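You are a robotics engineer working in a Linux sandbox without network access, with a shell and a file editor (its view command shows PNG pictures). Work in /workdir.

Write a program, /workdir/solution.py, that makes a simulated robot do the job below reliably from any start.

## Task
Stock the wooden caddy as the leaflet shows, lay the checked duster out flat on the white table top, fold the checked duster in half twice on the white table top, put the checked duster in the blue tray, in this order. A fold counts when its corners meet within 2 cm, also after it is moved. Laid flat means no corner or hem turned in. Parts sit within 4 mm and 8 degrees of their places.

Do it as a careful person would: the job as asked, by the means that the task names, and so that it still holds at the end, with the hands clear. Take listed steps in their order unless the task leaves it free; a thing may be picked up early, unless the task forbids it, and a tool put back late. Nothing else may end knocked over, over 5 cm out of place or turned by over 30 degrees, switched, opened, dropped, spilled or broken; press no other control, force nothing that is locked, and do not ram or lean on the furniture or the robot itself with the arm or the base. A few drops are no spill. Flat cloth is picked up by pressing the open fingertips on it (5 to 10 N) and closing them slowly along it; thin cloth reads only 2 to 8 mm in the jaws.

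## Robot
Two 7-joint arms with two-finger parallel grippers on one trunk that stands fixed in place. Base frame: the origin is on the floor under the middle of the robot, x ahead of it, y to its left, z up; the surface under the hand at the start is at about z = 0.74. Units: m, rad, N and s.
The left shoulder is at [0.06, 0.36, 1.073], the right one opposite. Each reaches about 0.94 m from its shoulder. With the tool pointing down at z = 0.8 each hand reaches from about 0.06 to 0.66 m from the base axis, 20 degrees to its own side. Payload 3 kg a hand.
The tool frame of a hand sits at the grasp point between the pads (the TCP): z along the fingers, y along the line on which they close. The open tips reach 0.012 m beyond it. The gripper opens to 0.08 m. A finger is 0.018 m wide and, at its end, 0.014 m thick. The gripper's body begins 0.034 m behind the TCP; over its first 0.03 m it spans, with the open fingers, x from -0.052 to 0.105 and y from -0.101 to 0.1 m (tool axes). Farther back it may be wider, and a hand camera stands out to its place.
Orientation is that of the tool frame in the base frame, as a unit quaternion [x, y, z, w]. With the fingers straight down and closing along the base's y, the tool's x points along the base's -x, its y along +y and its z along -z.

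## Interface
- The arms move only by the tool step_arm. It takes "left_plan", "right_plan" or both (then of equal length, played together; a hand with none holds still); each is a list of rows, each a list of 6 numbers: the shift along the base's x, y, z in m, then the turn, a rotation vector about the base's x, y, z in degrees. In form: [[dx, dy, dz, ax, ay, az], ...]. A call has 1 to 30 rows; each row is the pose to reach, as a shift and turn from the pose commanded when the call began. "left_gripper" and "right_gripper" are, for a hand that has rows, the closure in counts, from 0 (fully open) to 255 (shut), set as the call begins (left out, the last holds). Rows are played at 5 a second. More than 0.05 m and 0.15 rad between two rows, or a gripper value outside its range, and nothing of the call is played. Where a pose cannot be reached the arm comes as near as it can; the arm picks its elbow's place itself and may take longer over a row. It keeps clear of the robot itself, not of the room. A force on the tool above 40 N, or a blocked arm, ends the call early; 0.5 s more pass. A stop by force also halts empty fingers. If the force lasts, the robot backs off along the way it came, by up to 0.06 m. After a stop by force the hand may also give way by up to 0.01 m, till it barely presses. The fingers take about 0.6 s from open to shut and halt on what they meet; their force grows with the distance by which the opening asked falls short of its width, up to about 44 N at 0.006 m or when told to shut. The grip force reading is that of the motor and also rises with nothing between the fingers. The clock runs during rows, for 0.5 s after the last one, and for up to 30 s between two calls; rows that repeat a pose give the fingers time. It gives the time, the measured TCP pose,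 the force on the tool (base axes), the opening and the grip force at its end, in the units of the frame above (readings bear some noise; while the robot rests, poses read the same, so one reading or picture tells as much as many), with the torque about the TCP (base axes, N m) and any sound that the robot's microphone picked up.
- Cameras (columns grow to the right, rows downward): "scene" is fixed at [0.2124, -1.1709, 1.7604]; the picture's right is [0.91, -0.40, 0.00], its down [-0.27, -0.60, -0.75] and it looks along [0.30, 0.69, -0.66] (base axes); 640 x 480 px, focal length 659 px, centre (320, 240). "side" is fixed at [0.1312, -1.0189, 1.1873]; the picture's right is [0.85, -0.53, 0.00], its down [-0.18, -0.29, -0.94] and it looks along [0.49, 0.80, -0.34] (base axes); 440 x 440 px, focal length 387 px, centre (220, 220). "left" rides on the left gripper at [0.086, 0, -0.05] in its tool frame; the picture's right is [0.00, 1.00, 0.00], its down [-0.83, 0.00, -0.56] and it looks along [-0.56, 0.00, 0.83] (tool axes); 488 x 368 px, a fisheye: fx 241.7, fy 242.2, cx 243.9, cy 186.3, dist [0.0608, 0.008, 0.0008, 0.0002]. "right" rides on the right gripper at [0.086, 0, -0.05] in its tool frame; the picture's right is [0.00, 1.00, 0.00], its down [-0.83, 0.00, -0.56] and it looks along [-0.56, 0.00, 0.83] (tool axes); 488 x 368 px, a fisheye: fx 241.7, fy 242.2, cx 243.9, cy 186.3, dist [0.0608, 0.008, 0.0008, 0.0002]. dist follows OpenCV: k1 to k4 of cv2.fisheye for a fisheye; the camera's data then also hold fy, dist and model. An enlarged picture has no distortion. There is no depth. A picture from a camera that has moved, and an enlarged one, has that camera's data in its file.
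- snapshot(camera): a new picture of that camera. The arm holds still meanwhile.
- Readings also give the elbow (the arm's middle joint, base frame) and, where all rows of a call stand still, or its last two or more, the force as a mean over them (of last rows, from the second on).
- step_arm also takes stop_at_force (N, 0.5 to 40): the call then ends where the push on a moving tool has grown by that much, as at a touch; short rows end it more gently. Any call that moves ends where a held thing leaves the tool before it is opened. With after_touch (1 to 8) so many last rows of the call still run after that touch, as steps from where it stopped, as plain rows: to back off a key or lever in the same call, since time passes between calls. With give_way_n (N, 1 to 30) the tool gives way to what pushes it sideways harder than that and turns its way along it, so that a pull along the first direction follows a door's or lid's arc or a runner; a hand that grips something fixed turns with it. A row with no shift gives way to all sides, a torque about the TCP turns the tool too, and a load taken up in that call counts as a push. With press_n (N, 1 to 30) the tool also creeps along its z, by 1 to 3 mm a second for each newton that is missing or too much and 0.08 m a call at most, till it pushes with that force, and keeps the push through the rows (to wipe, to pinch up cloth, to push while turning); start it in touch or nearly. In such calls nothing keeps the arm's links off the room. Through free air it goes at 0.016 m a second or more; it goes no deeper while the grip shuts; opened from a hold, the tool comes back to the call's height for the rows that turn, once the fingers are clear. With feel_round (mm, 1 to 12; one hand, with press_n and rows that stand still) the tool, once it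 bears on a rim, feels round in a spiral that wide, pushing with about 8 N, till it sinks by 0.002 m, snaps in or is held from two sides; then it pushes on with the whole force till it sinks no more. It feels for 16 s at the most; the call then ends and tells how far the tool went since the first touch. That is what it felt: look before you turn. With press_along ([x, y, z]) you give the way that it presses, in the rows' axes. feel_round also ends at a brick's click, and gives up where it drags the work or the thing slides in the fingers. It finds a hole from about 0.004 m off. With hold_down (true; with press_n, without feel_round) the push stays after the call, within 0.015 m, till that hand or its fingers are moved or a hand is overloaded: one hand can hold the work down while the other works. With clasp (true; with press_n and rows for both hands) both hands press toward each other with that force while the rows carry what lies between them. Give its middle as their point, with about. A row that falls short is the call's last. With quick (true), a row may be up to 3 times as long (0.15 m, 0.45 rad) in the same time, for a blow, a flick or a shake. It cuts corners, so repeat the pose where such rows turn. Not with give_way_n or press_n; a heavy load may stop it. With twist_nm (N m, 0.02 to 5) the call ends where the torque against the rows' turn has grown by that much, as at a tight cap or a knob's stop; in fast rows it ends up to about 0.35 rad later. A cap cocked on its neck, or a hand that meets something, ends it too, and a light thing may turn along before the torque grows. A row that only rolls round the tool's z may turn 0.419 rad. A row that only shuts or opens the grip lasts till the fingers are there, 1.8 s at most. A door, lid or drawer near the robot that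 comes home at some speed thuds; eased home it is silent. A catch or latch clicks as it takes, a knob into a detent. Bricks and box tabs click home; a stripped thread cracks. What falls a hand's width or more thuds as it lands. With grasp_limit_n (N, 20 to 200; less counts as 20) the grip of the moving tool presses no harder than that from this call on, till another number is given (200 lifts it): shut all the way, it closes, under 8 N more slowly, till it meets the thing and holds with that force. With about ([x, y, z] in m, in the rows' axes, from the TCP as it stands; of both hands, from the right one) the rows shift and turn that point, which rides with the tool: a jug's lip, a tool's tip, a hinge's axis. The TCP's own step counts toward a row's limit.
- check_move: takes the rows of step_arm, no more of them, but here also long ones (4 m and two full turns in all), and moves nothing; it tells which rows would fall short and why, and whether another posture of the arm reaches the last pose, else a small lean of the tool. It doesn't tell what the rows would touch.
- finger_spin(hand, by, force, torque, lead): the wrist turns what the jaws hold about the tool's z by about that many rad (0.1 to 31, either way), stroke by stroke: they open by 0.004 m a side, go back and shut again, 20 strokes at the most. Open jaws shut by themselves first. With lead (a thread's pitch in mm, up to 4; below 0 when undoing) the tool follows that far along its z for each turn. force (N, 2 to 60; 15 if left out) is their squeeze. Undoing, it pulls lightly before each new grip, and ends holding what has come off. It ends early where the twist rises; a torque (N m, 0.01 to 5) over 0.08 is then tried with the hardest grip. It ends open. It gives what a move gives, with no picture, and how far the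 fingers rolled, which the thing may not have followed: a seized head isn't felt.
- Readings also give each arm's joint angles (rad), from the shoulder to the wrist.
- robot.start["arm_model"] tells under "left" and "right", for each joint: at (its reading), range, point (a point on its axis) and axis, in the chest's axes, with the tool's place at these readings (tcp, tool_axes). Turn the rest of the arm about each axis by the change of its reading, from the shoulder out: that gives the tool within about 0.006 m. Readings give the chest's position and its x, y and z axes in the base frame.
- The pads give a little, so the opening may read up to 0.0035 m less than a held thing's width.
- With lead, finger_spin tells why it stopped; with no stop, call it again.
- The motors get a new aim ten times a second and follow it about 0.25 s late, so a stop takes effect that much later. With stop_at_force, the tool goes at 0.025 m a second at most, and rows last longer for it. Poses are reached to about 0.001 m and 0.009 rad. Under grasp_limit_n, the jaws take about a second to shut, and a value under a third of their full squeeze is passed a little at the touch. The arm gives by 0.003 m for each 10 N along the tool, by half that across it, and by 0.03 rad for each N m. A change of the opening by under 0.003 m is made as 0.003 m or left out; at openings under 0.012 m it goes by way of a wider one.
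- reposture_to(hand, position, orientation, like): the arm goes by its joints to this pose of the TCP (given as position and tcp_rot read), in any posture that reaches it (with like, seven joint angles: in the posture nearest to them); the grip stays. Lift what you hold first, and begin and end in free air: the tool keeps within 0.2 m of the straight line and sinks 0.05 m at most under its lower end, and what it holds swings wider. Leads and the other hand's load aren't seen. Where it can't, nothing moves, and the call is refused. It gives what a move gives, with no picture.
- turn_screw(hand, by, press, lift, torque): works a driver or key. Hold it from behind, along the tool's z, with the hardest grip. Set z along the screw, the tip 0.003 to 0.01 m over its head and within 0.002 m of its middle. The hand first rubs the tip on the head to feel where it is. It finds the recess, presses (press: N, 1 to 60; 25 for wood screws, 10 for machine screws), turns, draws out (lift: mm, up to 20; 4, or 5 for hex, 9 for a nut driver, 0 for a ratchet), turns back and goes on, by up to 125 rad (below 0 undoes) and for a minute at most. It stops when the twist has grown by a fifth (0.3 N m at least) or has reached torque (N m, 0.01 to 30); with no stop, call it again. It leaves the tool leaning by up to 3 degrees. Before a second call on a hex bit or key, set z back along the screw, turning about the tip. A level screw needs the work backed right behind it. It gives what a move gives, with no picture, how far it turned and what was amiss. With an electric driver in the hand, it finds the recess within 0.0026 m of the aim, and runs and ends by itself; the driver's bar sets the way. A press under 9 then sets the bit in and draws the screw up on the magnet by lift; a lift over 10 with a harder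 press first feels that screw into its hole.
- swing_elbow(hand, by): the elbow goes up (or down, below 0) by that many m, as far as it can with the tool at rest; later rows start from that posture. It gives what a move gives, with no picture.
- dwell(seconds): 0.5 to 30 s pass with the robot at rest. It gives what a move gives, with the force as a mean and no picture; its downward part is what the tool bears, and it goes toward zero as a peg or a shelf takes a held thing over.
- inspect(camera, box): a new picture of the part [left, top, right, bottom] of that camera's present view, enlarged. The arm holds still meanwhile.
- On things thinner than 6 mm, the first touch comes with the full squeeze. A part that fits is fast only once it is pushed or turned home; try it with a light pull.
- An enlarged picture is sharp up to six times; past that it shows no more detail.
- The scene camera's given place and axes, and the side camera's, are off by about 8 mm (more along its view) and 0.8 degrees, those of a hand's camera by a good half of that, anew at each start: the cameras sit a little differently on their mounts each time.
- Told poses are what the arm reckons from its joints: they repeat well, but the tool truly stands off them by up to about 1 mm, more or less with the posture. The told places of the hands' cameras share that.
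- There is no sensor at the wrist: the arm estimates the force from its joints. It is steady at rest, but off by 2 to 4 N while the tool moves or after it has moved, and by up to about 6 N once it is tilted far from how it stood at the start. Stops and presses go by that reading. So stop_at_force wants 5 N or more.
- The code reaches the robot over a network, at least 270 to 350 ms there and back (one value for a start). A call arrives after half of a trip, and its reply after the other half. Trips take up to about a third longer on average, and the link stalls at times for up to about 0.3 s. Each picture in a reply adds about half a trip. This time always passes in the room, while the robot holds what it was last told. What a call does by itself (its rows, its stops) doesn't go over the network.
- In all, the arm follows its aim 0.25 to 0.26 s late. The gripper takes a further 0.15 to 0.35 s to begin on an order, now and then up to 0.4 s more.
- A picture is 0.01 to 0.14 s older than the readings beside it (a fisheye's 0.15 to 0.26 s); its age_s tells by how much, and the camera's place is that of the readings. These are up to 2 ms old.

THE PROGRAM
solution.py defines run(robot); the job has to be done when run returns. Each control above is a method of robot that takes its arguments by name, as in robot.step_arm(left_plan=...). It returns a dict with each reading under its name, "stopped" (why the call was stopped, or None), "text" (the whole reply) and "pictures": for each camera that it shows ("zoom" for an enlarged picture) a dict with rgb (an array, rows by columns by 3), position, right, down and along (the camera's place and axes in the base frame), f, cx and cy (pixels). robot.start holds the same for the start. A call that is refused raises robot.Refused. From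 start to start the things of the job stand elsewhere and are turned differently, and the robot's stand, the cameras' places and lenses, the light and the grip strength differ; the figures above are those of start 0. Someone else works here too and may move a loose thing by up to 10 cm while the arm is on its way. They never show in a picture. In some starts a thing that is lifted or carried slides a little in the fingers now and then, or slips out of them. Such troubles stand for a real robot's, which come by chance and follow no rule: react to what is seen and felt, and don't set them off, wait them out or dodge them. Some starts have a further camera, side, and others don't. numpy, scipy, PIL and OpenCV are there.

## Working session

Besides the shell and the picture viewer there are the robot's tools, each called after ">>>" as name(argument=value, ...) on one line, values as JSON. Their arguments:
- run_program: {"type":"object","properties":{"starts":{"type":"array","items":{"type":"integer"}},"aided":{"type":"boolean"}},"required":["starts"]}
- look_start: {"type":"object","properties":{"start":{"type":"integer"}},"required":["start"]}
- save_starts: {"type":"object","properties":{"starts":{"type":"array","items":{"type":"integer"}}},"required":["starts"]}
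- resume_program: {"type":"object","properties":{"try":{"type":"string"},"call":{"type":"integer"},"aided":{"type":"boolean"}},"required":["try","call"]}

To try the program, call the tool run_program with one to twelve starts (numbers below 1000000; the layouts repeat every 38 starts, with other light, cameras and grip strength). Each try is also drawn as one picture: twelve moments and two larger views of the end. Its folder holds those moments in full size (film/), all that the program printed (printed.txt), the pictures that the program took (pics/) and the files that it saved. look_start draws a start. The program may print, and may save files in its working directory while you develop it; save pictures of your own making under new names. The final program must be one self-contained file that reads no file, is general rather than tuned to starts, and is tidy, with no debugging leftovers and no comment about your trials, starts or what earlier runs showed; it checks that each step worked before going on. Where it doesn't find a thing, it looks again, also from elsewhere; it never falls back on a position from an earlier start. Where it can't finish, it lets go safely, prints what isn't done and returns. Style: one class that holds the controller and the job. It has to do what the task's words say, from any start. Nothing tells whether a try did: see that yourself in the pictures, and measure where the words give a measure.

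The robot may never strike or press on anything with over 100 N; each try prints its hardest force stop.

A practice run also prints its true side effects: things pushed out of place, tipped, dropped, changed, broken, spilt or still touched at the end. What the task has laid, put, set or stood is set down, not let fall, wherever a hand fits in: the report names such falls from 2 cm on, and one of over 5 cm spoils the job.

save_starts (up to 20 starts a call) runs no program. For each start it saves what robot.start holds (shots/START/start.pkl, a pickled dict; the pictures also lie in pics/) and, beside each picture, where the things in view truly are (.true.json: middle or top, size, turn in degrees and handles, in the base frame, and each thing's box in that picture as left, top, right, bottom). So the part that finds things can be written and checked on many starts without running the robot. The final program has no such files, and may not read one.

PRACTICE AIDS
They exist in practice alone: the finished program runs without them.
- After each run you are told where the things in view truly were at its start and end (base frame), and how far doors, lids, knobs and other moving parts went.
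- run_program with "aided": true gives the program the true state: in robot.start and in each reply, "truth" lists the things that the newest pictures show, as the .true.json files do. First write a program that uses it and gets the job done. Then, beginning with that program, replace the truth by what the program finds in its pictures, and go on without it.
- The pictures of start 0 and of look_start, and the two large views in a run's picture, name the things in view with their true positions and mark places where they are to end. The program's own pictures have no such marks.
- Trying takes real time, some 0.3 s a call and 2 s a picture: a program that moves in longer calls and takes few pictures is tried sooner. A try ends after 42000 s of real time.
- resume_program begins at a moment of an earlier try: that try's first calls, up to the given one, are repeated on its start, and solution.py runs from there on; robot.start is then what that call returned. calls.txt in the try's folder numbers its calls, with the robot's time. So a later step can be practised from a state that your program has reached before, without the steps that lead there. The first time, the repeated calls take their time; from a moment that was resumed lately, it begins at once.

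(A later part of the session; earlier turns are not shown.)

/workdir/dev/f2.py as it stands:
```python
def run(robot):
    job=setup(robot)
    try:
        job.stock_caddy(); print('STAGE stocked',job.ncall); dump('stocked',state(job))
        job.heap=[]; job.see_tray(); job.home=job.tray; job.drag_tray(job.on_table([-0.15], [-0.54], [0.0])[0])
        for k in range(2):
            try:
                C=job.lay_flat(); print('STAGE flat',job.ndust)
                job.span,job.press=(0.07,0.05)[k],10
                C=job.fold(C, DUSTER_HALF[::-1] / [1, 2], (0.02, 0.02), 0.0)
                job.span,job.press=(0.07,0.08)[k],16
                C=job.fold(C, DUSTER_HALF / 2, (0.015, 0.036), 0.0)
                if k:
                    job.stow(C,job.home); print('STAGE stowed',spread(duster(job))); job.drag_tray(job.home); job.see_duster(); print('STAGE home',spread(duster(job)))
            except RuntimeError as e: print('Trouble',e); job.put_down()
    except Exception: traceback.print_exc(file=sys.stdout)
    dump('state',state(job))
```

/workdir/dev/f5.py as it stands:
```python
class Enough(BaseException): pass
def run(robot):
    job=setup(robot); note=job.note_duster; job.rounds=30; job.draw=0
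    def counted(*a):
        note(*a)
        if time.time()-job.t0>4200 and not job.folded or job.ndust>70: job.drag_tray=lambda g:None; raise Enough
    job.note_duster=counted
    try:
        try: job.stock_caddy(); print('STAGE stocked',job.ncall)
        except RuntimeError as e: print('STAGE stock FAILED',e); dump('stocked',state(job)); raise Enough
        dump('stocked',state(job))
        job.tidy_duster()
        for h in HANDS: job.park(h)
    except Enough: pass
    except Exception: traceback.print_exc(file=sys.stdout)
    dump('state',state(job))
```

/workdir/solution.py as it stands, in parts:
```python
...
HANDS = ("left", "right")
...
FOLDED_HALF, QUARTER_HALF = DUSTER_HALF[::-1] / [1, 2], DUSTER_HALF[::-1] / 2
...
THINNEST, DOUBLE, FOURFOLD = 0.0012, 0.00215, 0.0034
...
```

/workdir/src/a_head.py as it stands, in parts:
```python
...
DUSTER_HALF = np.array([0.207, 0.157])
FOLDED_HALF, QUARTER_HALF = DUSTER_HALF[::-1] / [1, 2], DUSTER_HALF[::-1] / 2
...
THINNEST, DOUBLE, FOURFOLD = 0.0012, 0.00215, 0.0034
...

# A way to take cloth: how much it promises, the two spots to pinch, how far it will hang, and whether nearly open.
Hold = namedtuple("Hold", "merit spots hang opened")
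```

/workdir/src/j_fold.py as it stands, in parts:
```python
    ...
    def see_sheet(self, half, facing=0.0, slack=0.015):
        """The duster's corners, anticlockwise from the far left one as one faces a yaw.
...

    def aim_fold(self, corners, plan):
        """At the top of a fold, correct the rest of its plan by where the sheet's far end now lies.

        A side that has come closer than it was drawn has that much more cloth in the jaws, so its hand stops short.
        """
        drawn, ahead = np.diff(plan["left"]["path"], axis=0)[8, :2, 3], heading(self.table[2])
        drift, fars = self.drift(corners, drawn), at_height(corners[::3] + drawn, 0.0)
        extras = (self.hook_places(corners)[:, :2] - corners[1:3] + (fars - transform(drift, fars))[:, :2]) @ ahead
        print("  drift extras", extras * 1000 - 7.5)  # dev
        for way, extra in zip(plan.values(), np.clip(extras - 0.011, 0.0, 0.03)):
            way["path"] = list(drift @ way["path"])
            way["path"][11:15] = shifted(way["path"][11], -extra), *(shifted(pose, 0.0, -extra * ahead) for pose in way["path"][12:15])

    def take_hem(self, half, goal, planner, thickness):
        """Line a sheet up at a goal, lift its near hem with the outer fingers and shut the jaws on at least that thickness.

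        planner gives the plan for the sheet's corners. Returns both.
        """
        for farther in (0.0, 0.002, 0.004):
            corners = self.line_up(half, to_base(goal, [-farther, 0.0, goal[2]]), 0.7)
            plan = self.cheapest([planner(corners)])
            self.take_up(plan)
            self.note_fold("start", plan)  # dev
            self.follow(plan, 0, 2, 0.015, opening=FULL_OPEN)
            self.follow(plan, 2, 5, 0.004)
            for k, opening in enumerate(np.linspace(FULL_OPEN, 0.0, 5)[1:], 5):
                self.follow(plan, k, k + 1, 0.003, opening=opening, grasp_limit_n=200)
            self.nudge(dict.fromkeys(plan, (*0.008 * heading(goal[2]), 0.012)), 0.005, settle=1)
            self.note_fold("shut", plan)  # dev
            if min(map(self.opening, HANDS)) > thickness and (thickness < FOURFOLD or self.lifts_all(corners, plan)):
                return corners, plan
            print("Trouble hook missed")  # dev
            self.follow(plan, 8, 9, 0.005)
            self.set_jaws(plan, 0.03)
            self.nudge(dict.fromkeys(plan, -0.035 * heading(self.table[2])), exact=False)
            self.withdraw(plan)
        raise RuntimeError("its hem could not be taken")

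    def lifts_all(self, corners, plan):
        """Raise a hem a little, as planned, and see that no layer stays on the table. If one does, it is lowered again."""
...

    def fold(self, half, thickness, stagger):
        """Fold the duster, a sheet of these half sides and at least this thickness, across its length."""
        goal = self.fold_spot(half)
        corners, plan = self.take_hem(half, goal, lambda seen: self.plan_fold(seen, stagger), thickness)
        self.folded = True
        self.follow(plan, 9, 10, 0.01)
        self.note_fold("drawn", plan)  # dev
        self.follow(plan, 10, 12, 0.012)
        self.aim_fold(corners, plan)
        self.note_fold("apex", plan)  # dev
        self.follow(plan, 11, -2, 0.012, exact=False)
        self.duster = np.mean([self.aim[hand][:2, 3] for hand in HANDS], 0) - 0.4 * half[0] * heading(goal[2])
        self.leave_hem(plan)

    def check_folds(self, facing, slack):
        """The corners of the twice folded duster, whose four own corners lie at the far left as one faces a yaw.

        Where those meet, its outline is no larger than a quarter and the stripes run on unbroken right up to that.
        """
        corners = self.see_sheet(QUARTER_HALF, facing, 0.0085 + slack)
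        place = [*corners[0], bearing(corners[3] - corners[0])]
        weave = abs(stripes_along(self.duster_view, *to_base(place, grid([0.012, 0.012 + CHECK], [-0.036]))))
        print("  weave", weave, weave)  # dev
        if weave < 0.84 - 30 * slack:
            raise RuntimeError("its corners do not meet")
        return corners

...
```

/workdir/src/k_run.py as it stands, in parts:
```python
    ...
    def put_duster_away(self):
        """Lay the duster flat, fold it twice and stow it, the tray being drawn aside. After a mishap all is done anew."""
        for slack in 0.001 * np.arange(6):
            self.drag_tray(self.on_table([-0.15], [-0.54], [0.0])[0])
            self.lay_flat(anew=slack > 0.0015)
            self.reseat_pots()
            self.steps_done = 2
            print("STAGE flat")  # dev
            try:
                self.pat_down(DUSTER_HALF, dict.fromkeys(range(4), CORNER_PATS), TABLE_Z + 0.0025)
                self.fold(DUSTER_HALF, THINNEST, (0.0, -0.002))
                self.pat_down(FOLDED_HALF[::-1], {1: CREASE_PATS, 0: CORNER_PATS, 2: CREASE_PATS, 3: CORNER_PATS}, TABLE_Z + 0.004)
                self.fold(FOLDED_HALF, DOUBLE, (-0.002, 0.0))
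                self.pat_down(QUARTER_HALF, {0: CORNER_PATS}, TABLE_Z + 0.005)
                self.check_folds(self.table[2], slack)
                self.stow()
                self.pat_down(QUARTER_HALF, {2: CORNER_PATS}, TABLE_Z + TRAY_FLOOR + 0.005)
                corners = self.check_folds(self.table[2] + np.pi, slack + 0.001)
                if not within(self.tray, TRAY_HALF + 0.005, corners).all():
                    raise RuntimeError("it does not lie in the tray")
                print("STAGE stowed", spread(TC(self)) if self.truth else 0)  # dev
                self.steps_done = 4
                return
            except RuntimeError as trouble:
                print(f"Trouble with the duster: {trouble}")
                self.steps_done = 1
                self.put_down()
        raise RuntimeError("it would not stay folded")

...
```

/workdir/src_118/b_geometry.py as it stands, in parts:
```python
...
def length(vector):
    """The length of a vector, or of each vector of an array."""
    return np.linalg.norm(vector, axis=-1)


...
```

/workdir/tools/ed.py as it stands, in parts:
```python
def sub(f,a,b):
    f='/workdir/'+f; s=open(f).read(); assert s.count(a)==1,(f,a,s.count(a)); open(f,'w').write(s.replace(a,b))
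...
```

```bash
cd /workdir && python3 tools/f2.py 118 | cut -c1-150; python3 tools/ly.py 118 | cut -c1-150
```

```text
118_270 over   8  -1 bite 11 10 w2.7 far: shut -4 apex -33 over   3 end   0 | hand-far -28 tip-hand  0  2 z 23 22 | end -12 -11  ex [13. 28.]
120_291 over  11   5 bite 13 13 w2.8 far: shut -1 apex -36 over   4 end   4 | hand-far -32 tip-hand -1  0 z 28 27 | end -15  -7  ex [18. 25.]
118_281 over   7   3 bite 11 13 w2.7 far: shut -2 apex -29 over   1 end   1 | hand-far -27 tip-hand  1  1 z 24 25 | end -13  -6  ex [12. 29.]
120_285 over   7   6 bite 12 16 w2.6 far: shut -3 apex -38 over   0 end   5 | hand-far -30 tip-hand -2 -1 z 28 31 | end -14  -5  ex [21.  3.]
120_293 over  10   7 bite 14 19 w2.7 far: shut -7 apex -31 over   7 end   1 | hand-far -34 tip-hand  0  1 z 28 32 | end -12  -2  ex [16. 23.]
120_289 over   8   8 bite 10 15 w2.5 far: shut -1 apex -63 over   9 end   0 | hand-far -32 tip-hand  0  1 z 26 31 | end -11  -3  ex [9. 5.]
118_278 over  11   4 bite 11 15 w2.6 far: shut -6 apex -34 over   5 end   0 | hand-far -34 tip-hand  0  1 z 27 30 | end -12  -2  ex [18. 18.]
118_266 over   9   3 bite 15 15 w2.6 far: shut -5 apex -39 over  -9 end   0 | hand-far -21 tip-hand -2  0 z 27 27 | end  -6  -4  ex [22.  5.]
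118_267 over   7   9 bite 16 24 w2.8 far: shut-13 apex -38 over   1 end   0 | hand-far -33 tip-hand  0  0 z 29 36 | end  -8   0  ex [20. 14.]
118_278 over  10   6 bite 15 17 w2.6 far: shut -3 apex -24 over   3 end   6 | hand-far -21 tip-hand  0  0 z 31 32 | end -14   7  ex [6. 7.]
118_281 over   9   8 bite 13 17 w2.7 far: shut -2 apex -25 over   8 end  -8 | hand-far -26 tip-hand  0  1 z 29 32 | end -10   3  ex [ 7. -0.]
118_274 over  11   4 bite 16 16 w3.0 far: shut -6 apex -32 over  -4 end   0 | hand-far -21 tip-hand  0  1 z 28 27 | end  -1   0  ex [13. 13.]
120_284 over   5   9 bite  8 15 w2.6 far: shut -1 apex -22 over   7 end   1 | hand-far -22 tip-hand  0  1 z 24 31 | end  -5   8  ex [3. 1.]
118_279 over  10   4 bite 14 16 w2.6 far: shut -3 apex -29 over   0 end   0 | hand-far -17 tip-hand  0  1 z 27 28 | end   1   2  ex [10. 20.]
120_288 over  12   8 bite -5 27 w3.5 far: shut -9 apex -28 over   9 end   0 | hand-far -30 tip-hand -1  0 z  9 40 | end  -2   6  ex [11. 18.]
118_280 over   6  10 bite 13 11 w2.6 far: shut -1 apex -18 over   2 end   0 | hand-far -14 tip-hand  2  1 z 24 23 | end   4   0  ex [-1. 16.]
118_252 over   9   5 bite 14 14 w2.6 far: shut -2 apex -61 over  -3 end   1 | hand-far -14 tip-hand  0  1 z 27 26 | end   0   4  ex [ 3. 14.]
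120_287 over   9   6 bite 16 18 w2.7 far: shut -7 apex -33 over   1 end   3 | hand-far -21 tip-hand  0  1 z 31 32 | end   1   5  ex [13.  2.]
120_277 over  11   9 bite 14 17 w2.6 far: shut  0 apex -17 over   4 end   1 | hand-far -21 tip-hand  0  0 z 29 32 | end   0   8  ex [2. 7.]
120_290 over   7   2 bite 11 11 w2.7 far: shut -1 apex -62 over  -1 end   0 | hand-far -12 tip-hand -1  0 z 22 21 | end   3   5  ex [2. 4.]
120_292 over   9   6 bite 12 15 w2.5 far: shut -1 apex -19 over   0 end   0 | hand-far -14 tip-hand  0  1 z 26 29 | end   1   8  ex [ 1. 15.]
118_275 over  10   4 bite 12 14 w2.5 far: shut  0 apex -20 over   3 end   4 | hand-far -13 tip-hand -1  0 z 25 28 | end   3   9  ex [4. 0.]
120_291 over  10   7 bite 12 15 w2.4 far: shut  0 apex -21 over   2 end   4 | hand-far -15 tip-hand -1  0 z 28 31 | end   2  10  ex [2. 7.]
120_283 over  10   5 bite 13 15 w2.4 far: shut -2 apex -21 over   7 end   2 | hand-far -19 tip-hand  0  1 z 29 31 | end   6  11  ex [2. 2.]

118_252 u  3   6   2 v -6  -2  -3 z  1  2  5  7 < 8> | u  7   7  17 v -2   3  -8 z  6  5  7 12 <19>
118_266 u  6   0  -3 v -5   2   0 z  1  1  3  9 <13> | u 11   8   5 v -7  -2  -1 z  5 10 10 13 <14>
118_267 u -1  -1  -9 v  0  -2  -7 z  1  3  4 13 <17> | u  2   1  -8 v  0   1   0 z  5  6  9 20 <17>
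118_270 u  9  -7  -8 v -6  -4 -10 z  2  3  5  7 <18> | u 15  -3  -4 v  9  13  13 z  5 13  7  9 <19>
118_274 u  3   2   0 v -6  -3  -7 z  1  2  8 10 <11> | u  1   0  -2 v -4   1  -1 z  5  6 12 14 < 9>
118_275 u  6  13   6 v -7  -4  -1 z  1  3  4  8 <14> | u 10  12   8 v -7  -4   1 z  5  6  7 11 <13>
118_278 u  4  10 -12 v -8   1   2 z  1  2  3  6 <23>
118_278 u  1  -2 -12 v  0   2  -4 z  1  3  6  8 <14> | u  2   1  -8 v  0   0  -3 z  6  8 11 12 <11>
118_279 u  6   5   5 v  3   2 -13 z  4  7  8  7 <16> | u  9   8   5 v -1   0 -11 z  7  9 11 14 <14>
118_280 u  3   6   1 v -6   2  -5 z  1  2  7  9 < 9> | u  7   7   4 v -6   2  -4 z  5  5  8 13 <10>
118_281 u  5  -4 -10 v-10 -10  -5 z  2  3  5  6 <16>
118_281 u  2   5  -9 v-10   0   2 z  1  2  2 10 <18>
120_277 u  2  10   0 v  0  -7  -1 z  1  3  5 10 <13> | u  1  13   4 v -1  -7  -1 z  5  6  9 13 <15>
120_283 u  6  14  10 v -5   0  -3 z  1  2  3  8 <14>
120_284 u  1   9  -5 v -1   1   4 z  1  3  4  7 <14>
120_285 u  1  -4 -13 v -6   5   5 z  1  2  4  7 <18> | u  2  -4 -13 v -5   5   8 z  5  8  8 10 <20>
120_287 u  1   6   2 v  0   0  -4 z  1  3  4 10 <10> | u  0   5   1 v -2  -1  -4 z  5  7  9 14 <10>
120_288 u  0   7  -1 v -2  -3  -8 z  2  3  5 16 <16> | u  6   9   1 v -3  -5  -8 z  5  6  7 19 <16>
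120_289 u -2  -4 -12 v -3   8   6 z  1  4  5  6 <15> | u -1  -3  -4 v -7   5   2 z  8  9 10 12 <12>
120_290 u  3   7   5 v -4  -2  -5 z  1  2  4  9 <10> | u  6   8   4 v -6  -4  -2 z  5  5 10 13 <10>
120_291 u  2  12   3 v  0  -1  -1 z  2  4  5 14 <13>
120_291 u -1  -8 -16 v -3  -1  -7 z  2  5  6 13 <20>
120_292 u  2   9   3 v -3   1  -4 z  1  2  7  9 <11> | u  6   8   5 v -5   0  -3 z  5  6 12 13 <11>
120_293 u  3  -1 -11 v  0  -1   5 z  1  4  6  6 <15>
fold2 mean [[0.0, 2.7, 3.3, -2.2], [0.0, -3.1, -0.4, -3.7], [1.3, 2.8, 5.2, 9.1]] sd [[0.0, 2.8, 5.5, 6.3], [0.0, 3.0, 3.6, 4.9], [0.8, 1.3, 1.5, 2.4]
turn mean [[0.0, -0.2, -0.4, -0.3], [0.0, -0.0, 0.1, 0.1], [-0.7, -0.6, -0.2, -0.1]] sd [[0.0, 0.5, 1.0, 0.8], [0.0, 0.6, 0.7, 1.0], [1.6, 1.4, 0.8, 0
stow mean [[0.0, 2.6, 1.9, 3.5], [0.0, 0.2, 0.7, 2.2], [4.8, 5.0, 4.2, 4.2]] sd [[0.0, 2.2, 2.2, 4.2], [0.0, 4.3, 4.9, 6.3], [2.1, 2.3, 1.7, 1.4]]
end mean [[0.0, 5.2, 4.8, 1.0], [0.0, -2.9, 0.4, -1.4], [5.4, 7.2, 9.2, 13.2]] sd [[0.0, 4.3, 5.1, 7.1], [0.0, 4.0, 4.6, 5.7], [0.9, 2.1, 1.7, 2.7]]
```

```bash
cd /workdir && rm -rf src_120 && cp -r src src_120 && cat > /tmp/e1.py <<'EOF'
exec(open('tools/ed.py').read())
sub('src/a_head.py','''# A way to take cloth:''','''# A fold: the half sides and least thickness of the sheet, how far off the far hem the near one is laid,
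# and how much of the hem the jaws take as a rule.
Fold = namedtuple("Fold", "half thickness stagger bite")
FIRST_FOLD = Fold(DUSTER_HALF, THINNEST, (0.0, -0.0035), 0.011)
SECOND_FOLD = Fold(FOLDED_HALF, DOUBLE, (-0.006, 0.0), 0.019)

# A way to take cloth:''')
sub('src/k_run.py','self.fold(DUSTER_HALF, THINNEST, (0.0, -0.002))','self.fold(FIRST_FOLD)')
sub('src/k_run.py','self.fold(FOLDED_HALF, DOUBLE, (-0.002, 0.0))','self.fold(SECOND_FOLD)')
sub('src/j_fold.py','def aim_fold(self, corners, plan):','def aim_fold(self, corners, plan, bite):')
sub('src/j_fold.py','extras - 0.011,','extras - bite,')
sub('src/j_fold.py','''    def fold(self, half, thickness, stagger):
        """Fold the duster, a sheet of these half sides and at least this thickness, across its length."""
''','''    def fold(self, fold):
        """Fold the duster in half across its length."""
        half, thickness, stagger, bite = fold
''')
sub('src/j_fold.py','self.aim_fold(corners, plan)','self.aim_fold(corners, plan, bite)')
EOF
python3 /tmp/e1.py; python3 tools/wv.py 112 | cut -c1-150 | tail -60
```

```text
112_start266 32 3D 11 xy 10 weave 0.96 0.94 [6 6 4 2]
112_start266 37 3D 208 xy 208 weave 0.92 0.79 [ 3  3 -6 10]
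112_start268 13 3D 24 xy 22 weave 0.94 0.93 [8 6 3 9]
112_start268 20 3D 22 xy 19 weave 0.93 0.91 [-5  7  5  8]
112_start269 18 3D 11 xy 8 weave 0.93 0.94 [4 5 0 2]
112_start269 22 3D 12 xy 10 weave 0.94 0.92 [5 5 0 2]
112_start270 31 3D 18 xy 14 weave 0.95 0.92 [4 6 2 2]
112_start270 35 3D 27 xy 21 weave 0.97 0.93 [-1  2  1  2]
112_start271 19 3D 9 xy 6 weave 0.94 0.94 [4 5 1 3]
112_start271 24 3D 6 xy 4 weave 0.93 0.93 [1 2 1 6]
112_start272 15 3D 13 xy 13 weave 0.87 0.86 [7 7 5 4]
112_start272 21 3D 15 xy 15 weave 0.95 0.79 [4 5 5 5]
112_start273 20 3D 18 xy 17 weave 0.92 0.82 [6 7 3 8]
112_start273 25 3D 19 xy 18 weave 0.94 0.94 [ 9  8 -3  8]
114_start268 11 3D 29 xy 28 weave 0.78 0.75 [2 5 2 8]
114_start268 32 3D 17 xy 16 weave 0.99 0.92 [8 7 2 0]
114_start268 38 3D 20 xy 19 weave 0.97 0.87 [-1  1 10  6]
115_start268 11 3D 55 xy 52 weave 0.87 0.81 [ 7  9  4 -4]
116_start268 14 3D 29 xy 28 weave 0.93 0.93 [5 7 2 7]
117_start268 11 3D 11 xy 11 weave 0.89 0.89 [5 6 1 1]
118_start252 23 3D 8 xy 7 weave 0.95 0.95 [4 0 5 7]
118_start252 31 3D 19 xy 18 weave 0.90 0.90 [-1  8  7  0]
118_start266 20 3D 13 xy 10 weave 0.97 0.97 [7 5 1 2]
118_start266 26 3D 14 xy 13 weave 0.96 0.96 [1 0 7 6]
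118_start267 15 3D 17 xy 12 weave 0.87 0.87 [2 1 2 7]
118_start267 20 3D 17 xy 10 weave 0.90 0.90 [-1  7 -1  0]
118_start270 16 3D 18 xy 17 weave 0.95 0.95 [3 0 8 6]
118_start270 21 3D 19 xy 19 weave 0.92 0.92 [ 7  8  8 -5]
118_start274 19 3D 11 xy 7 weave 0.97 0.97 [3 7 2 2]
118_start274 25 3D 9 xy 5 weave 0.92 0.92 [ 1 -1 -1  9]
118_start275 15 3D 14 xy 13 weave 0.93 0.93 [3 1 7 8]
118_start275 20 3D 13 xy 13 weave 0.97 0.97 [8 7 4 0]
118_start278 16 3D 23 xy 22 weave 0.47 0.47 [ 6 -1  4  9]
118_start278 32 3D 14 xy 13 weave 0.84 0.84 [2 1 4 6]
118_start278 38 3D 11 xy 10 weave 0.94 0.94 [ 2  5  0 -1]
118_start279 16 3D 16 xy 16 weave 0.95 0.95 [ 5  6 -1  1]
118_start279 22 3D 14 xy 12 weave 0.94 0.94 [-4  1  7  2]
118_start280 15 3D 9 xy 8 weave 0.95 0.95 [4 2 5 5]
118_start280 21 3D 10 xy 9 weave 0.96 0.96 [4 6 4 2]
118_start281 17 3D 16 xy 16 weave 0.94 0.94 [ 6 -1  7 10]
118_start281 44 3D 18 xy 16 weave 0.87 0.87 [6 6 4 1]
120_start277 17 3D 13 xy 12 weave 0.88 0.88 [ 4 -1  5  9]
120_start277 23 3D 15 xy 15 weave 0.88 0.88 [8 9 3 0]
120_start283 24 3D 14 xy 14 weave 0.96 0.96 [ 3 10  5  0]
120_start284 17 3D 14 xy 14 weave 0.82 0.82 [6 8 4 2]
120_start285 14 3D 18 xy 18 weave 0.86 0.86 [1 6 3 5]
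120_start285 19 3D 20 xy 20 weave 0.83 0.83 [4 9 3 6]
120_start287 23 3D 10 xy 6 weave 0.93 0.93 [4 6 4 2]
120_start287 29 3D 10 xy 5 weave 0.98 0.98 [6 8 3 0]
120_start288 12 3D 16 xy 10 weave 0.94 0.94 [3 2 4 5]
120_start288 18 3D 16 xy 10 weave 0.96 0.96 [ 7  6 -1  1]
120_start289 16 3D 15 xy 14 weave 0.85 0.85 [5 3 1 7]
120_start289 24 3D 12 xy 12 weave 0.92 0.92 [-2  8  5  1]
120_start290 17 3D 10 xy 8 weave 0.93 0.93 [3 2 4 6]
120_start290 22 3D 10 xy 9 weave 0.95 0.95 [6 7 0 1]
120_start291 14 3D 13 xy 12 weave 0.95 0.95 [4 0 5 9]
120_start291 47 3D 20 xy 17 weave 0.74 0.74 [3 0 3 7]
120_start292 15 3D 11 xy 9 weave 0.93 0.93 [3 1 5 7]
120_start292 22 3D 11 xy 8 weave 0.95 0.95 [5 7 3 1]
120_start293 25 3D 15 xy 15 weave 0.80 0.80 [3 6 3 2]
```

```bash
cd /workdir && cat > /tmp/e2.py <<'EOF'
exec(open('tools/ed.py').read())
sub('src/j_fold.py','for farther in (0.0, 0.002, 0.004):','for farther in (0.0, 0.002, 0.004, 0.006):')
sub('src/j_fold.py','''            if min(map(self.opening, HANDS)) > thickness and (thickness < FOURFOLD or self.lifts_all(corners, plan)):
                return corners, plan
''','''            spare = min(map(self.opening, HANDS)) - thickness
            taken = spare > 0 if thickness < FOURFOLD else spare > -farther / 12 and self.lifts_all(corners, plan)
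            if taken:
                return corners, plan
''')
sub('src/j_fold.py','def check_folds(self, facing, slack):','def check_folds(self, facing, slack, evenness):')
sub('src/j_fold.py','''        Where those meet, its outline is no larger than a quarter and the stripes run on unbroken right up to that.
''','''        Where those meet, its outline is no larger than a quarter and the stripes run on evenly right up to that.
''')
sub('src/j_fold.py','corners = self.see_sheet(QUARTER_HALF, facing, 0.0085 + slack)','corners = self.see_sheet(QUARTER_HALF, facing, 0.0095 + slack)')
sub('src/j_fold.py','weave < 0.84 - 30 * slack','weave < evenness - 30 * slack')
sub('src/k_run.py','self.check_folds(self.table[2], slack)','self.check_folds(self.table[2], slack, 0.78)')
sub('src/k_run.py','self.check_folds(self.table[2] + np.pi, slack + 0.001)','self.check_folds(self.table[2] + np.pi, slack, 0.84)')
EOF
python3 /tmp/e2.py; sed -i 's/>4200 and/>5400 and/; s/job.ndust>70/job.ndust>90/' dev/f5.py; tools/build.sh dev/hook.py dev/f5.py; python3 -c "import ast;ast.parse(open('solution.py').read())"; cat src/i_flat.py src/h_cloth.py
```

```text
    # ------------------------------------------------------------ laying the duster flat

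    def trail(self, tips, span):
        """Lift the duster by one tip (or, at need, its middle), so that it untwists, and trail it out on the table."""
        places = [(to_base(tip[:3], [-0.04, 0.0, tip[2]]), 0.7 * rank) for rank, tip in enumerate(tips[:3])]
        grips = [(np.array([*place, PINCH_Z + 0.01]), {hand: np.zeros(3)}, {"on": cost})
                 for place, cost in (*places, ([*self.duster, np.pi / 2], 8.0)) for hand in HANDS]
        _, plan, end = self.plan_lay(grips, LONGEST_HANG, 0.14, span, (LONGEST_HANG, 0.05, 0.02))
        print("  act tr")  # dev
        self.pinch(plan, span)
        self.follow(plan, 2, 6, 0.03, settle=6)
        self.follow(plan, 6, -1, 0.025)
        self.duster = to_base(end, [-0.2, 0.0])
        self.let_go(plan, TIP_SPAN)

    def plan_spread(self, hold, span):
        """Plan to lay the duster out from a hold. A whole hem is let go beyond the edge, where it cannot turn in."""
        grips = []
        for way, back in itertools.product((1, -1), (False, True)):
            place, grip = self.ridge_grip(*hold.spots[::way])
            if back:
                place[2], grip = wrap(place[2] + np.pi), {hand: -pinch for hand, pinch in grip.items()}
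            grips.append((place, grip, {"out": 0.0, "in": 5.0, "on": 7.0} if hold.opened else {"in": 0.0, "on": 2.0}))
        width = max(length(hold.spots[0] - hold.spots[1]) + 2 * INSET, 2 * DUSTER_HALF[1])
        return self.plan_lay(grips, hold.hang, width, span, (0.08, 0.04, 0.012))

    def pull_taut(self, plan, station, end):
        """Draw the hands apart till the cloth between them is taut, and widen the rest of their plan to match."""
        across = unit(self.aim["left"][:2, 3] - self.aim["right"][:2, 3])
        shifts = {}
        for hand in HANDS:
            arm = self.aim[hand][:2, 3] - self.arms[hand]["points"][0, :2]
            shifts[hand] = 0.06 * SIDE[hand] * across
            shifts[hand] *= length(arm + shifts[hand]) < max(0.72, length(arm) + 0.005)
        if self.nudge(shifts, 0.005, stop_at_force=5):
            self.nudge({hand: -0.006 * SIDE[hand] * across for hand in HANDS})
        self.check_hold(HANDS)
        print("  taut %.3f" % length(self.aim["left"][:2, 3] - self.aim["right"][:2, 3]))  # dev
        balls, choices = self.gripper_balls(TIP_SPAN), []
        for shift in to_base([0.0, 0.0, end[2]], grid([0.0, 0.03], np.arange(-0.08, 0.09, 0.02))):
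            paths = {hand: [shifted(pose, 0.0, (self.aim[hand] - way["path"][station])[:2, 3] + shift)
                            for pose in way["path"]] for hand, way in plan.items()}
            centres = np.array([transform(pose, balls[:, :3]) for path in paths.values() for pose in path[station:]])
            able = all(self.can_follow(hand, path[station + 1:-1]) for hand, path in paths.items())
            room = min((gap(self.obstacles(), centres) - balls[:, 3]).min(), 0.01)
            choices.append((room + 0.015 * able - 0.01 * length(shift), paths))
        for hand, path in max(choices, key=lambda choice: choice[0])[1].items():
            plan[hand]["path"] = path

    def spread(self, hold, plan, end, span):
        """Lift the duster with both hands as planned, pull it taut between them and draw it out on the table."""
        print("  act %s%.1f" % ("W" if hold.opened else "H", hold.merit), end)  # dev
        self.pinch(plan, span)
        self.follow(plan, 2, 6, 0.03, settle=2)
        self.pull_taut(plan, 5, end)
        self.note_hang()  # dev
        self.follow(plan, 6, -3, 0.025)
        self.follow(plan, -3, -1, 0.01)
        self.duster = to_base(end, [-hold.hang / 2, 0.0])
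        self.let_go(plan, TIP_SPAN)

    def plan_slide(self, outline):
        """If the duster hangs open over the table's edge, a plan to press on its far corners and slide it in."""
        depths, widths = (to_local(self.table, outline) + [TABLE_HALF[0], 0.0]).T
        across = widths[depths > 0.6 * depths.max()]
        if depths.min() > 0.006 or depths.max() < 0.13 or np.ptp(across) < 0.29:
            return None
        for back in (0.06, 0.04, 0.1, 0.14):
            tracks, full = {}, 2 * DUSTER_HALF[int(np.ptp(across) > 0.36)]
            for hand, side in SIDE.items():
                along = (across.min() + across.max()) / 2 + side * max(np.ptp(across) / 2 - 0.05, 0.115)
                depth = depths[np.abs(widths - along) < 0.01].max()
                shift = np.clip(full + EDGE_GAP - depth, 0.02, 0.13)
                rows = np.array([[0.0, 0.0, 0.0], [shift, 0.003 * side, 0.0]]) + [depth - back - TABLE_HALF[0], along, self.table[2]]
                tracks[hand] = np.c_[to_base(self.table, rows), [PINCH_Z + 0.008] * 2]
            inset = min(length(outline - track[0, :2]).min() for track in tracks.values())
            plan = inset > 0.025 and self.plan_pinches(tracks, SLIDE_SPAN, pressed=(0, 1))
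            if plan and self.free_room(outline + shift * heading(self.table[2]), 1).min() > 0.005:
                return plan
        return None

    def open_up(self, outline, marks, held, stuck, misses, chance):
        """Lift the duster and lay it down more open. What hung free the last time is better than the spots held.

        If that left it stuck, it is best taken crosswise now. After misses the jaws open wider, a little aside.
        chance tells how much of the choice is left to the dice.
        """
        def doubt(spots):
            alike = (unit(spots[0] - spots[-1]) @ unit(held[0] - held[-1])) ** 2 if held and stuck else 0.0
            return sum(length(spots - spot).min() < 0.07 for spot in held) ** 2 + 6 * alike + chance * self.dice.random()

        best, most, span = None, 0.3, RETRY_SPANS[misses % len(RETRY_SPANS)]
        aside = self.dice.uniform(-0.006, 0.006, (2, 2)) * min(misses, 2)
        holds = [hold._replace(merit=hold.merit - 0.16 * (doubt(hold.spots) - chance / 2), spots=hold.spots + aside)
                 for hold in holds_of(self.duster_view, outline, marks, self.table) if not self.folded]
        print("  holds", *["%.2f%s" % (hold.merit, "W" * int(hold.opened)) for hold in holds])  # dev
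        for hold in sorted(holds, key=lambda hold: -hold.merit):
            if hold.merit > most + 0.1:
                with suppress(RuntimeError):
                    cost, *how = self.plan_spread(hold, span)
                    if hold.merit - 0.08 * cost > most:
                        best, most = (hold, *how), hold.merit - 0.08 * cost
        if best is not None:
            self.spread(*best, span)
        else:
            tips = sorted(tips_of(outline), key=lambda tip: tip[3] + doubt(tip[None, :2]) - 10 * length(tip[:2] - self.duster))
            self.trail(tips, FULL_OPEN if self.folded else span)
        self.folded = False

    def lay_flat(self, anew):
        """Open the duster up till it lies flat; if anew, it is laid out at least once."""
        held, misses, slides, share = [], 0, 0, 0.0
        for attempt in range(40):
            outline = self.see_duster()
            marks, inward = hem_marks(self.duster_view, outline), slides < 3 and self.plan_slide(outline)
            slides = slides + 1 if inward else 0
            if attempt >= anew and not inward and lies_flat(outline, marks, 0.0005 * max(attempt - 8, 0)):
                print("  flat True")  # dev
                return
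            try:
                if inward:
                    print("  act sl")  # dev
                    self.slide(inward, SLIDE_SPAN)
                    held = [spot + np.diff(inward["left"]["path"], axis=0)[1, :2, 3] for spot in held]
                else:
                    stuck, share = 0.7 < share_open(outline) < share + 0.03, share_open(outline)
                    self.open_up(outline, marks, held, stuck, misses, 2 * misses + min(0.04 * attempt ** 2, 8))
                    held, misses = [pose[:2, 3] for pose in self.aim.values() if pose[2, 3] < CARRY_Z + HOVER], 0
            except RuntimeError as trouble:
                print(f"Trouble in laying the duster out: {trouble}")
                self.put_down()
                misses += 1
        raise RuntimeError("it would not lie flat")


    # ------------------------------------------------------------ handling cloth

    def free_room(self, points, overhang=0.0):
        """How far points lie from the things on the table and from its edge, which they may pass by overhang."""
        raster = level_grid(self.table, 0.85, 0.005, TABLE_Z)[..., :2]
        things = [block(self.tray, TRAY_HALF, TABLE_Z), *self.obstacles()]
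        room = np.min([(TABLE_HALF + overhang - np.abs(to_local(self.table, raster))).min(-1),
                       *(side_gap(thing, raster) for thing in things)], 0)
        cells = np.moveaxis((points - raster[0, 0]) / 0.005, -1, 0)[::-1]
        return ndimage.map_coordinates(room, cells, order=1, cval=-1)

    def work_spot(self, left=0.0, clear=0.42):
        """The middle of the room for the duster: before the robot or to the left of that, but clear of the caddy."""
        along = min(to_local(self.table, [0.55, left])[1], to_local(self.table, self.caddy)[1] - clear)
        return to_base(self.table, [-0.18, along])

    def reaching(self, hand, position, yaw, lean):
        """A tool pose that leans toward yaw by lean, tilted outward or inward as far as the arm needs."""
        shoulder = self.arms[hand]["points"][0]
        for tilt in np.arange(0.0, 0.9, 0.06) * np.sign(length(position[:2] - shoulder[:2]) - 0.45):
            pose = tool_pose(position, yaw, lean * heading(yaw) + tilt * unit(position[:2] - shoulder[:2]))
            hub, fingers = transform(pose, [0, 0, -0.207]) - shoulder, pose[:3, 2]
            if 0.23 < length(hub - 0.088 * unit(hub - fingers * (hub @ fingers))) < 0.695:
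                break
        return pose

    def plan_pinches(self, tracks, opening, leaning=np.inf, pressed=(0,)):
        """Plan for hands to come down on the first place of their tracks, follow them and rise from the last.

        A track's rows are x, y, yaw and z; the jaws close across the yaw. A hand may lean in the first rows.
        In the pressed rows its fingertips are level, and its arm is stretched far enough to press gently.
        """
        choices = {}
        for hand, track in tracks.items():
            if pressed and length(track[0, :2] - self.arms[hand]["points"][0, :2]) < PRESS_REACH:
                return None
            choices[hand] = []
            for flip, lean in grid([0.0, np.pi], [0.0, 0.2, -0.2, 0.4, -0.4, 0.6]):
                path = [self.reaching(hand, row[[0, 1, 3]], row[2] + flip, lean * (k < leaning)) for k, row in enumerate(track)]
                path = [shifted(pose, 0.035 * abs(pose[2, 1])) for pose in path]
                for k in pressed:
                    path[k] = tool_pose(track[k, [0, 1, 3]], track[k, 2] + flip, lean * heading(track[k, 2] + flip))
                choices[hand].append((2 * abs(lean) + 20 * abs(path[0][2, 1]),
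                                      [shifted(path[0], HOVER), *path, shifted(path[-1], HOVER)]))
        return self.plan(choices, opening, 0.005)

    def follow(self, plan, first, last, step, **options):
        """Take the hands through a stretch of their planned paths."""
        return self.move({hand: way["path"][first:last] for hand, way in plan.items()}, step, **options)

    def nudge(self, shifts, step=0.01, **options):
        """Shift hands, each by its own level vector and, if a third number is given, upward."""
        return self.move({hand: [shifted(self.aim[hand], sum(shift[2:]), shift)] for hand, shift in shifts.items()},
                         step, **options)

    def bear_down(self, hands):
        """Feel gently for the cloth and press the fingertips on it. Returns whether all hands found it.

        Fingers chatter where they press hard on thin cloth, and jam on the bare table, so they keep just off that.
        """
        shifts = {}
        for hand in hands:
            self.nudge({hand: (0, 0, -0.012)}, 0.0015, stop_at_force=5)
            thickness = tip_height(self.pose(hand), self.opening(hand) / 2) - TABLE_Z
            shifts[hand] = (0, 0, 0.0008 if thickness < 0.0007 else -min(0.0008 + 0.35 * thickness, 0.003))
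        self.nudge(shifts, settle=2, stop_at_force=40)
        if max(shifts.values())[2] > 0: print("Trouble bare")  # dev
        return all(up < 0 for _, _, up in shifts.values())

    def ease_off(self, hands):
        """Take the push off the fingertips."""
        self.nudge(dict.fromkeys(hands, (0, 0, 0.009)), 0.02, settle=2)
        self.aim.update({hand: self.pose(hand) for hand in hands})

    def slide(self, plan, opening):
        """Press the fingertips on the duster and slide it slowly as planned, or as far as it goes easily. Gives its turn."""
        self.come_down(plan, opening)
        if self.bear_down(plan):
            self.move({hand: [shifted(pose, self.aim[hand][2, 3] - pose[2, 3]) for pose in way["path"][2:-1]]
                       for hand, way in plan.items()}, 0.005, stop_at_force=25)
            if self.readings["stopped"]: print("Trouble slide stopped")  # dev
        self.ease_off(plan)
        self.withdraw(plan)
        return next(turn_between(way["path"][1], self.aim[hand])[2] for hand, way in plan.items())

    def come_down(self, plan, opening):
        """Bring the open fingers down to the first place of a plan."""
        self.take_up(plan)
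        self.move({hand: [way["path"][0], *(shifted(way["path"][1], up) for up in (0.014, 0.005, 0.0))]
                   for hand, way in plan.items()}, 0.025, opening=opening)

    def take_hold(self, plan, opening):
        """Come down round a rigid thing as planned and shut the jaws on it. Tells whether they got there."""
        self.take_up(plan)
        self.move({hand: [way["path"][0], shifted(way["path"][1], 0.03)] for hand, way in plan.items()}, opening=opening)
        if self.follow(plan, 1, 2, 0.005, stop_at_force=8):
            return False
        self.set_jaws(plan, 0.0, grasp_limit_n=200)
        return True

    def pinch(self, plan, opening):
        """Pinch up cloth where a plan comes down. A hand that misses it tries once more, with its jaws wider."""
        self.come_down(plan, opening)
        self.gather(plan)
        for hand in plan:
            if self.opening(hand) < THINNEST:
                print("Trouble repinch")  # dev
                self.set_jaws([hand], WIDE_SPAN)
                self.gather([hand])
        self.check_hold(plan)

    def gather(self, hands):
        """Press the open fingertips on the cloth just under them and shut them along it."""
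        self.bear_down(hands)
        if self.set_jaws(hands, 0.0, grasp_limit_n=200, stop_at_force=30):
            self.set_jaws(hands, 0.0)
        self.ease_off(hands)

    def check_hold(self, hands):
        """Make sure that hands have cloth in their jaws."""
        if min(map(self.opening, hands)) < THINNEST:
            raise RuntimeError("it is not in the fingers")

    def withdraw(self, hands):
        """Raise hands off the cloth, and a little apart if they are two."""
        middle = np.mean([self.aim[hand][:2, 3] for hand in hands], 0)
        self.move({hand: [shifted(self.aim[hand], 0.7 * HOVER),
                          shifted(self.aim[hand], HOVER, 0.025 * unit(self.aim[hand][:2, 3] - middle))] for hand in hands}, 0.025, exact=False)

    def let_go(self, hands, opening):
        """Open the jaws and rise."""
        self.set_jaws(hands, opening)
        self.move({hand: [shifted(self.aim[hand], HOVER)] for hand in hands}, 0.025, exact=False)

    def put_down(self):
        """After a mishap, bring what the hands still hold well over the table, lower it and let go."""
        hands = [hand for hand in HANDS if self.opening(hand) < 0.02 or self.aim[hand][2, 3] < CARRY_Z or len(self.load[hand])]
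        if any(THINNEST < self.opening(hand) < 0.02 or len(self.load[hand]) for hand in hands):
            for up, aside in ((0.0, 0.0), (0.06, 0.0), (0.0, 0.1), (0.0, -0.1)):
                spots = np.array([self.aim[hand][:3, 3] for hand in hands])
                inward = max(0.2 - TABLE_HALF[0] - to_local(self.table, spots)[:, 0].max(), 0)
                with suppress(RuntimeError):
                    self.nudge(dict.fromkeys(hands, (0, 0, max(PINCH_Z + 0.01 - spots[:, 2].min(), 0))), exact=False)
                    self.nudge(dict.fromkeys(hands, to_base([0, 0, self.table[2]], [inward, aside, up])), 0.025)
                    break
            spots = np.array([self.aim[hand][:3, 3] for hand in hands])
            low = PINCH_Z + 0.03 if self.free_room(spots[:, :2], 0.2).min() > 0.1 else CARRY_Z
            with suppress(RuntimeError):
                self.nudge(dict.fromkeys(hands, (0, 0, min(low - spots[:, 2].min(), 0))), 0.025)
        for hand in hands:
            with suppress(RuntimeError):
                self.let_go([hand], TIP_SPAN)

    def lay_track(self, hold, end, hang, kind, heights):
        """Rows of x, y, yaw and z along which cloth is lifted at hold and drawn out flat to end.

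        Either its tail is set on the table, or all of it is lowered before the table and drawn "in" over the edge.
        heights tell how far it rises straight up, how high it is drawn along and how high that ends.
        """
        rise, low, last = heights
        if kind == "in":
            edge = to_local(self.table, end)[0] + TABLE_HALF[0]
            slope = [(edge + 0.05, hang + 0.015), (edge + 0.05, low + 0.02), (edge, low), (0.05, low)]
        else:
            landed = (hang - 0.065, hang - 0.035) if kind == "out" else (0.6 * hang + 0.7 * DRAG, 0.7 * hang)
            slope = [(hang + DRAG, hang + 0.015), landed, (0.13, 0.11), (0.06, 0.05)]
        aloft = hold + (to_base(end, [-slope[0][0], 0.0, end[2]]) - hold) * [[0.0] * 3, [0.25, 0.25, 0.6], [0.6, 0.6, 1.0]]
        return np.array([*([*place, PINCH_Z + up + 0.015] for place, up in zip(aloft, (rise, (rise + 2 * hang) / 3, hang))),
                         *([*to_base(end, [-back, 0.0, end[2]]), PINCH_Z + up] for back, up in (*slope, (0.005, low), (0.0, last)))])

    def lay_ends(self, grip, hang, width, kind, goal):
        """The places to which a grip may draw cloth, and how ill each suits for room, reach and its goal.

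        It is drawn "in" over the table's edge, "out" till its leading hem has passed the edge, or just "on" the table.
        """
        depth, spares, yaws = {"in": (hang + EDGE_GAP, np.arange(-0.03, 0.14, 0.01), [0]),
                               "out": (-0.015, np.zeros(1), [180]),
                               "on": (0.04, np.arange(0.0, 0.5, 0.02), range(-180, 180, 10))}[kind]
        ends = self.on_table(depth + spares - TABLE_HALF[0], np.arange(-0.6, 0.6, 0.02), np.radians(yaws))
        cloth = grid(np.linspace(-hang - DRAG - 0.1 * (kind == "out"), 0.03, 8), np.linspace(-0.5, 0.5, 7) * width)
        room = self.free_room(to_base(ends[:, None], cloth), kind != "on").reshape(-1, 8, 7)
        costs = 2 * np.exp(-room[:, 1:].min((1, 2)) / 0.025) + 3 * length(to_base(ends, [-0.45 * hang, 0.0]) - goal)
        spares = to_local(self.table, ends)[:, 0] + TABLE_HALF[0] - depth
        costs += np.exp(-room.min((1, 2)) / 0.03) * (kind != "in") + np.maximum(5 * spares, -15 * spares) * (kind != "on")
        for (hand, pinch), (back, least, most) in itertools.product(grip.items(), (
                (0.0, 0.25, 0.815), (hang - INSET, 0.42, 0.9), (hang + DRAG, 0.25, 0.9))):
            arm = to_base(ends, pinch[:2] - [back, 0]) - self.arms[hand]["points"][0, :2]
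            costs += 30 * ((length(arm) - 0.7).clip(0) ** 2 + (least - length(arm)).clip(0) + (length(arm) > most))
            if len(grip) == 2:
                askew = wrap(ends[:, 2] + bearing(pinch[:2]) - bearing(arm))
                costs += 100 * (0.12 + 0.2 * back - SIDE[hand] * 2 * length(pinch[:2]) * askew).clip(0) ** 2
        return ends, costs

    def plan_lay(self, grips, hang, width, opening, heights, goal=None):
        """Plan to lift cloth and draw it out flat where there is most room. Gives the cost, the plan and its end.

        grips are the (hold, grip, kinds) to choose from: the hold (x, y, yaw, z) faces the way the cloth is to be
        drawn, the grip gives each hand's pinch (x, y, yaw) in its frame, and kinds tells what each kind of lay costs.
        """
        options = []
        for hold, grip, kinds in grips:
            start = self.plan_pinches(tracks_of(grip, hold[None]), opening)
            for kind in kinds if start else ():
                ends, costs = self.lay_ends(grip, hang, width, kind, self.work_spot() if goal is None else goal)
                facing = bearing(grip["left"][:2]) - np.pi / 2 if len(grip) == 2 else -hold[2]
                turns = wrap(ends[:, 2] + facing) - wrap(hold[2] + facing)
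                costs += kinds[kind] + 0.15 * np.abs(turns) + self.cost_of(start)
                for _ in range(6 if kind == "on" else 3):
                    best = costs.argmin()
                    end = np.r_[ends[best, :2], hold[2] + turns[best]]
                    tracks = tracks_of(grip, np.vstack([hold, self.lay_track(hold[:3], end, hang, kind, heights)]))
                    options += [(costs[best], end, tracks, np.inf, kind), (costs[best] + 2, end, tracks, 3, kind)]
                    costs[length(ends[:, :2] - ends[best, :2]) + 0.15 * np.abs(turns - turns[best]) < 0.055] = np.inf
        for cost, end, tracks, leaning, kind in sorted(options, key=lambda option: option[0])[:20]:
            plan = cost < 25 and self.plan_pinches(tracks, opening, leaning)
            if plan:
                print("  lay", round(cost, 2), *tracks, end, kind, leaning, round(self.cost_of(plan), 1))  # dev
                return cost, plan, end
        raise RuntimeError("the hands cannot lay it out")
```

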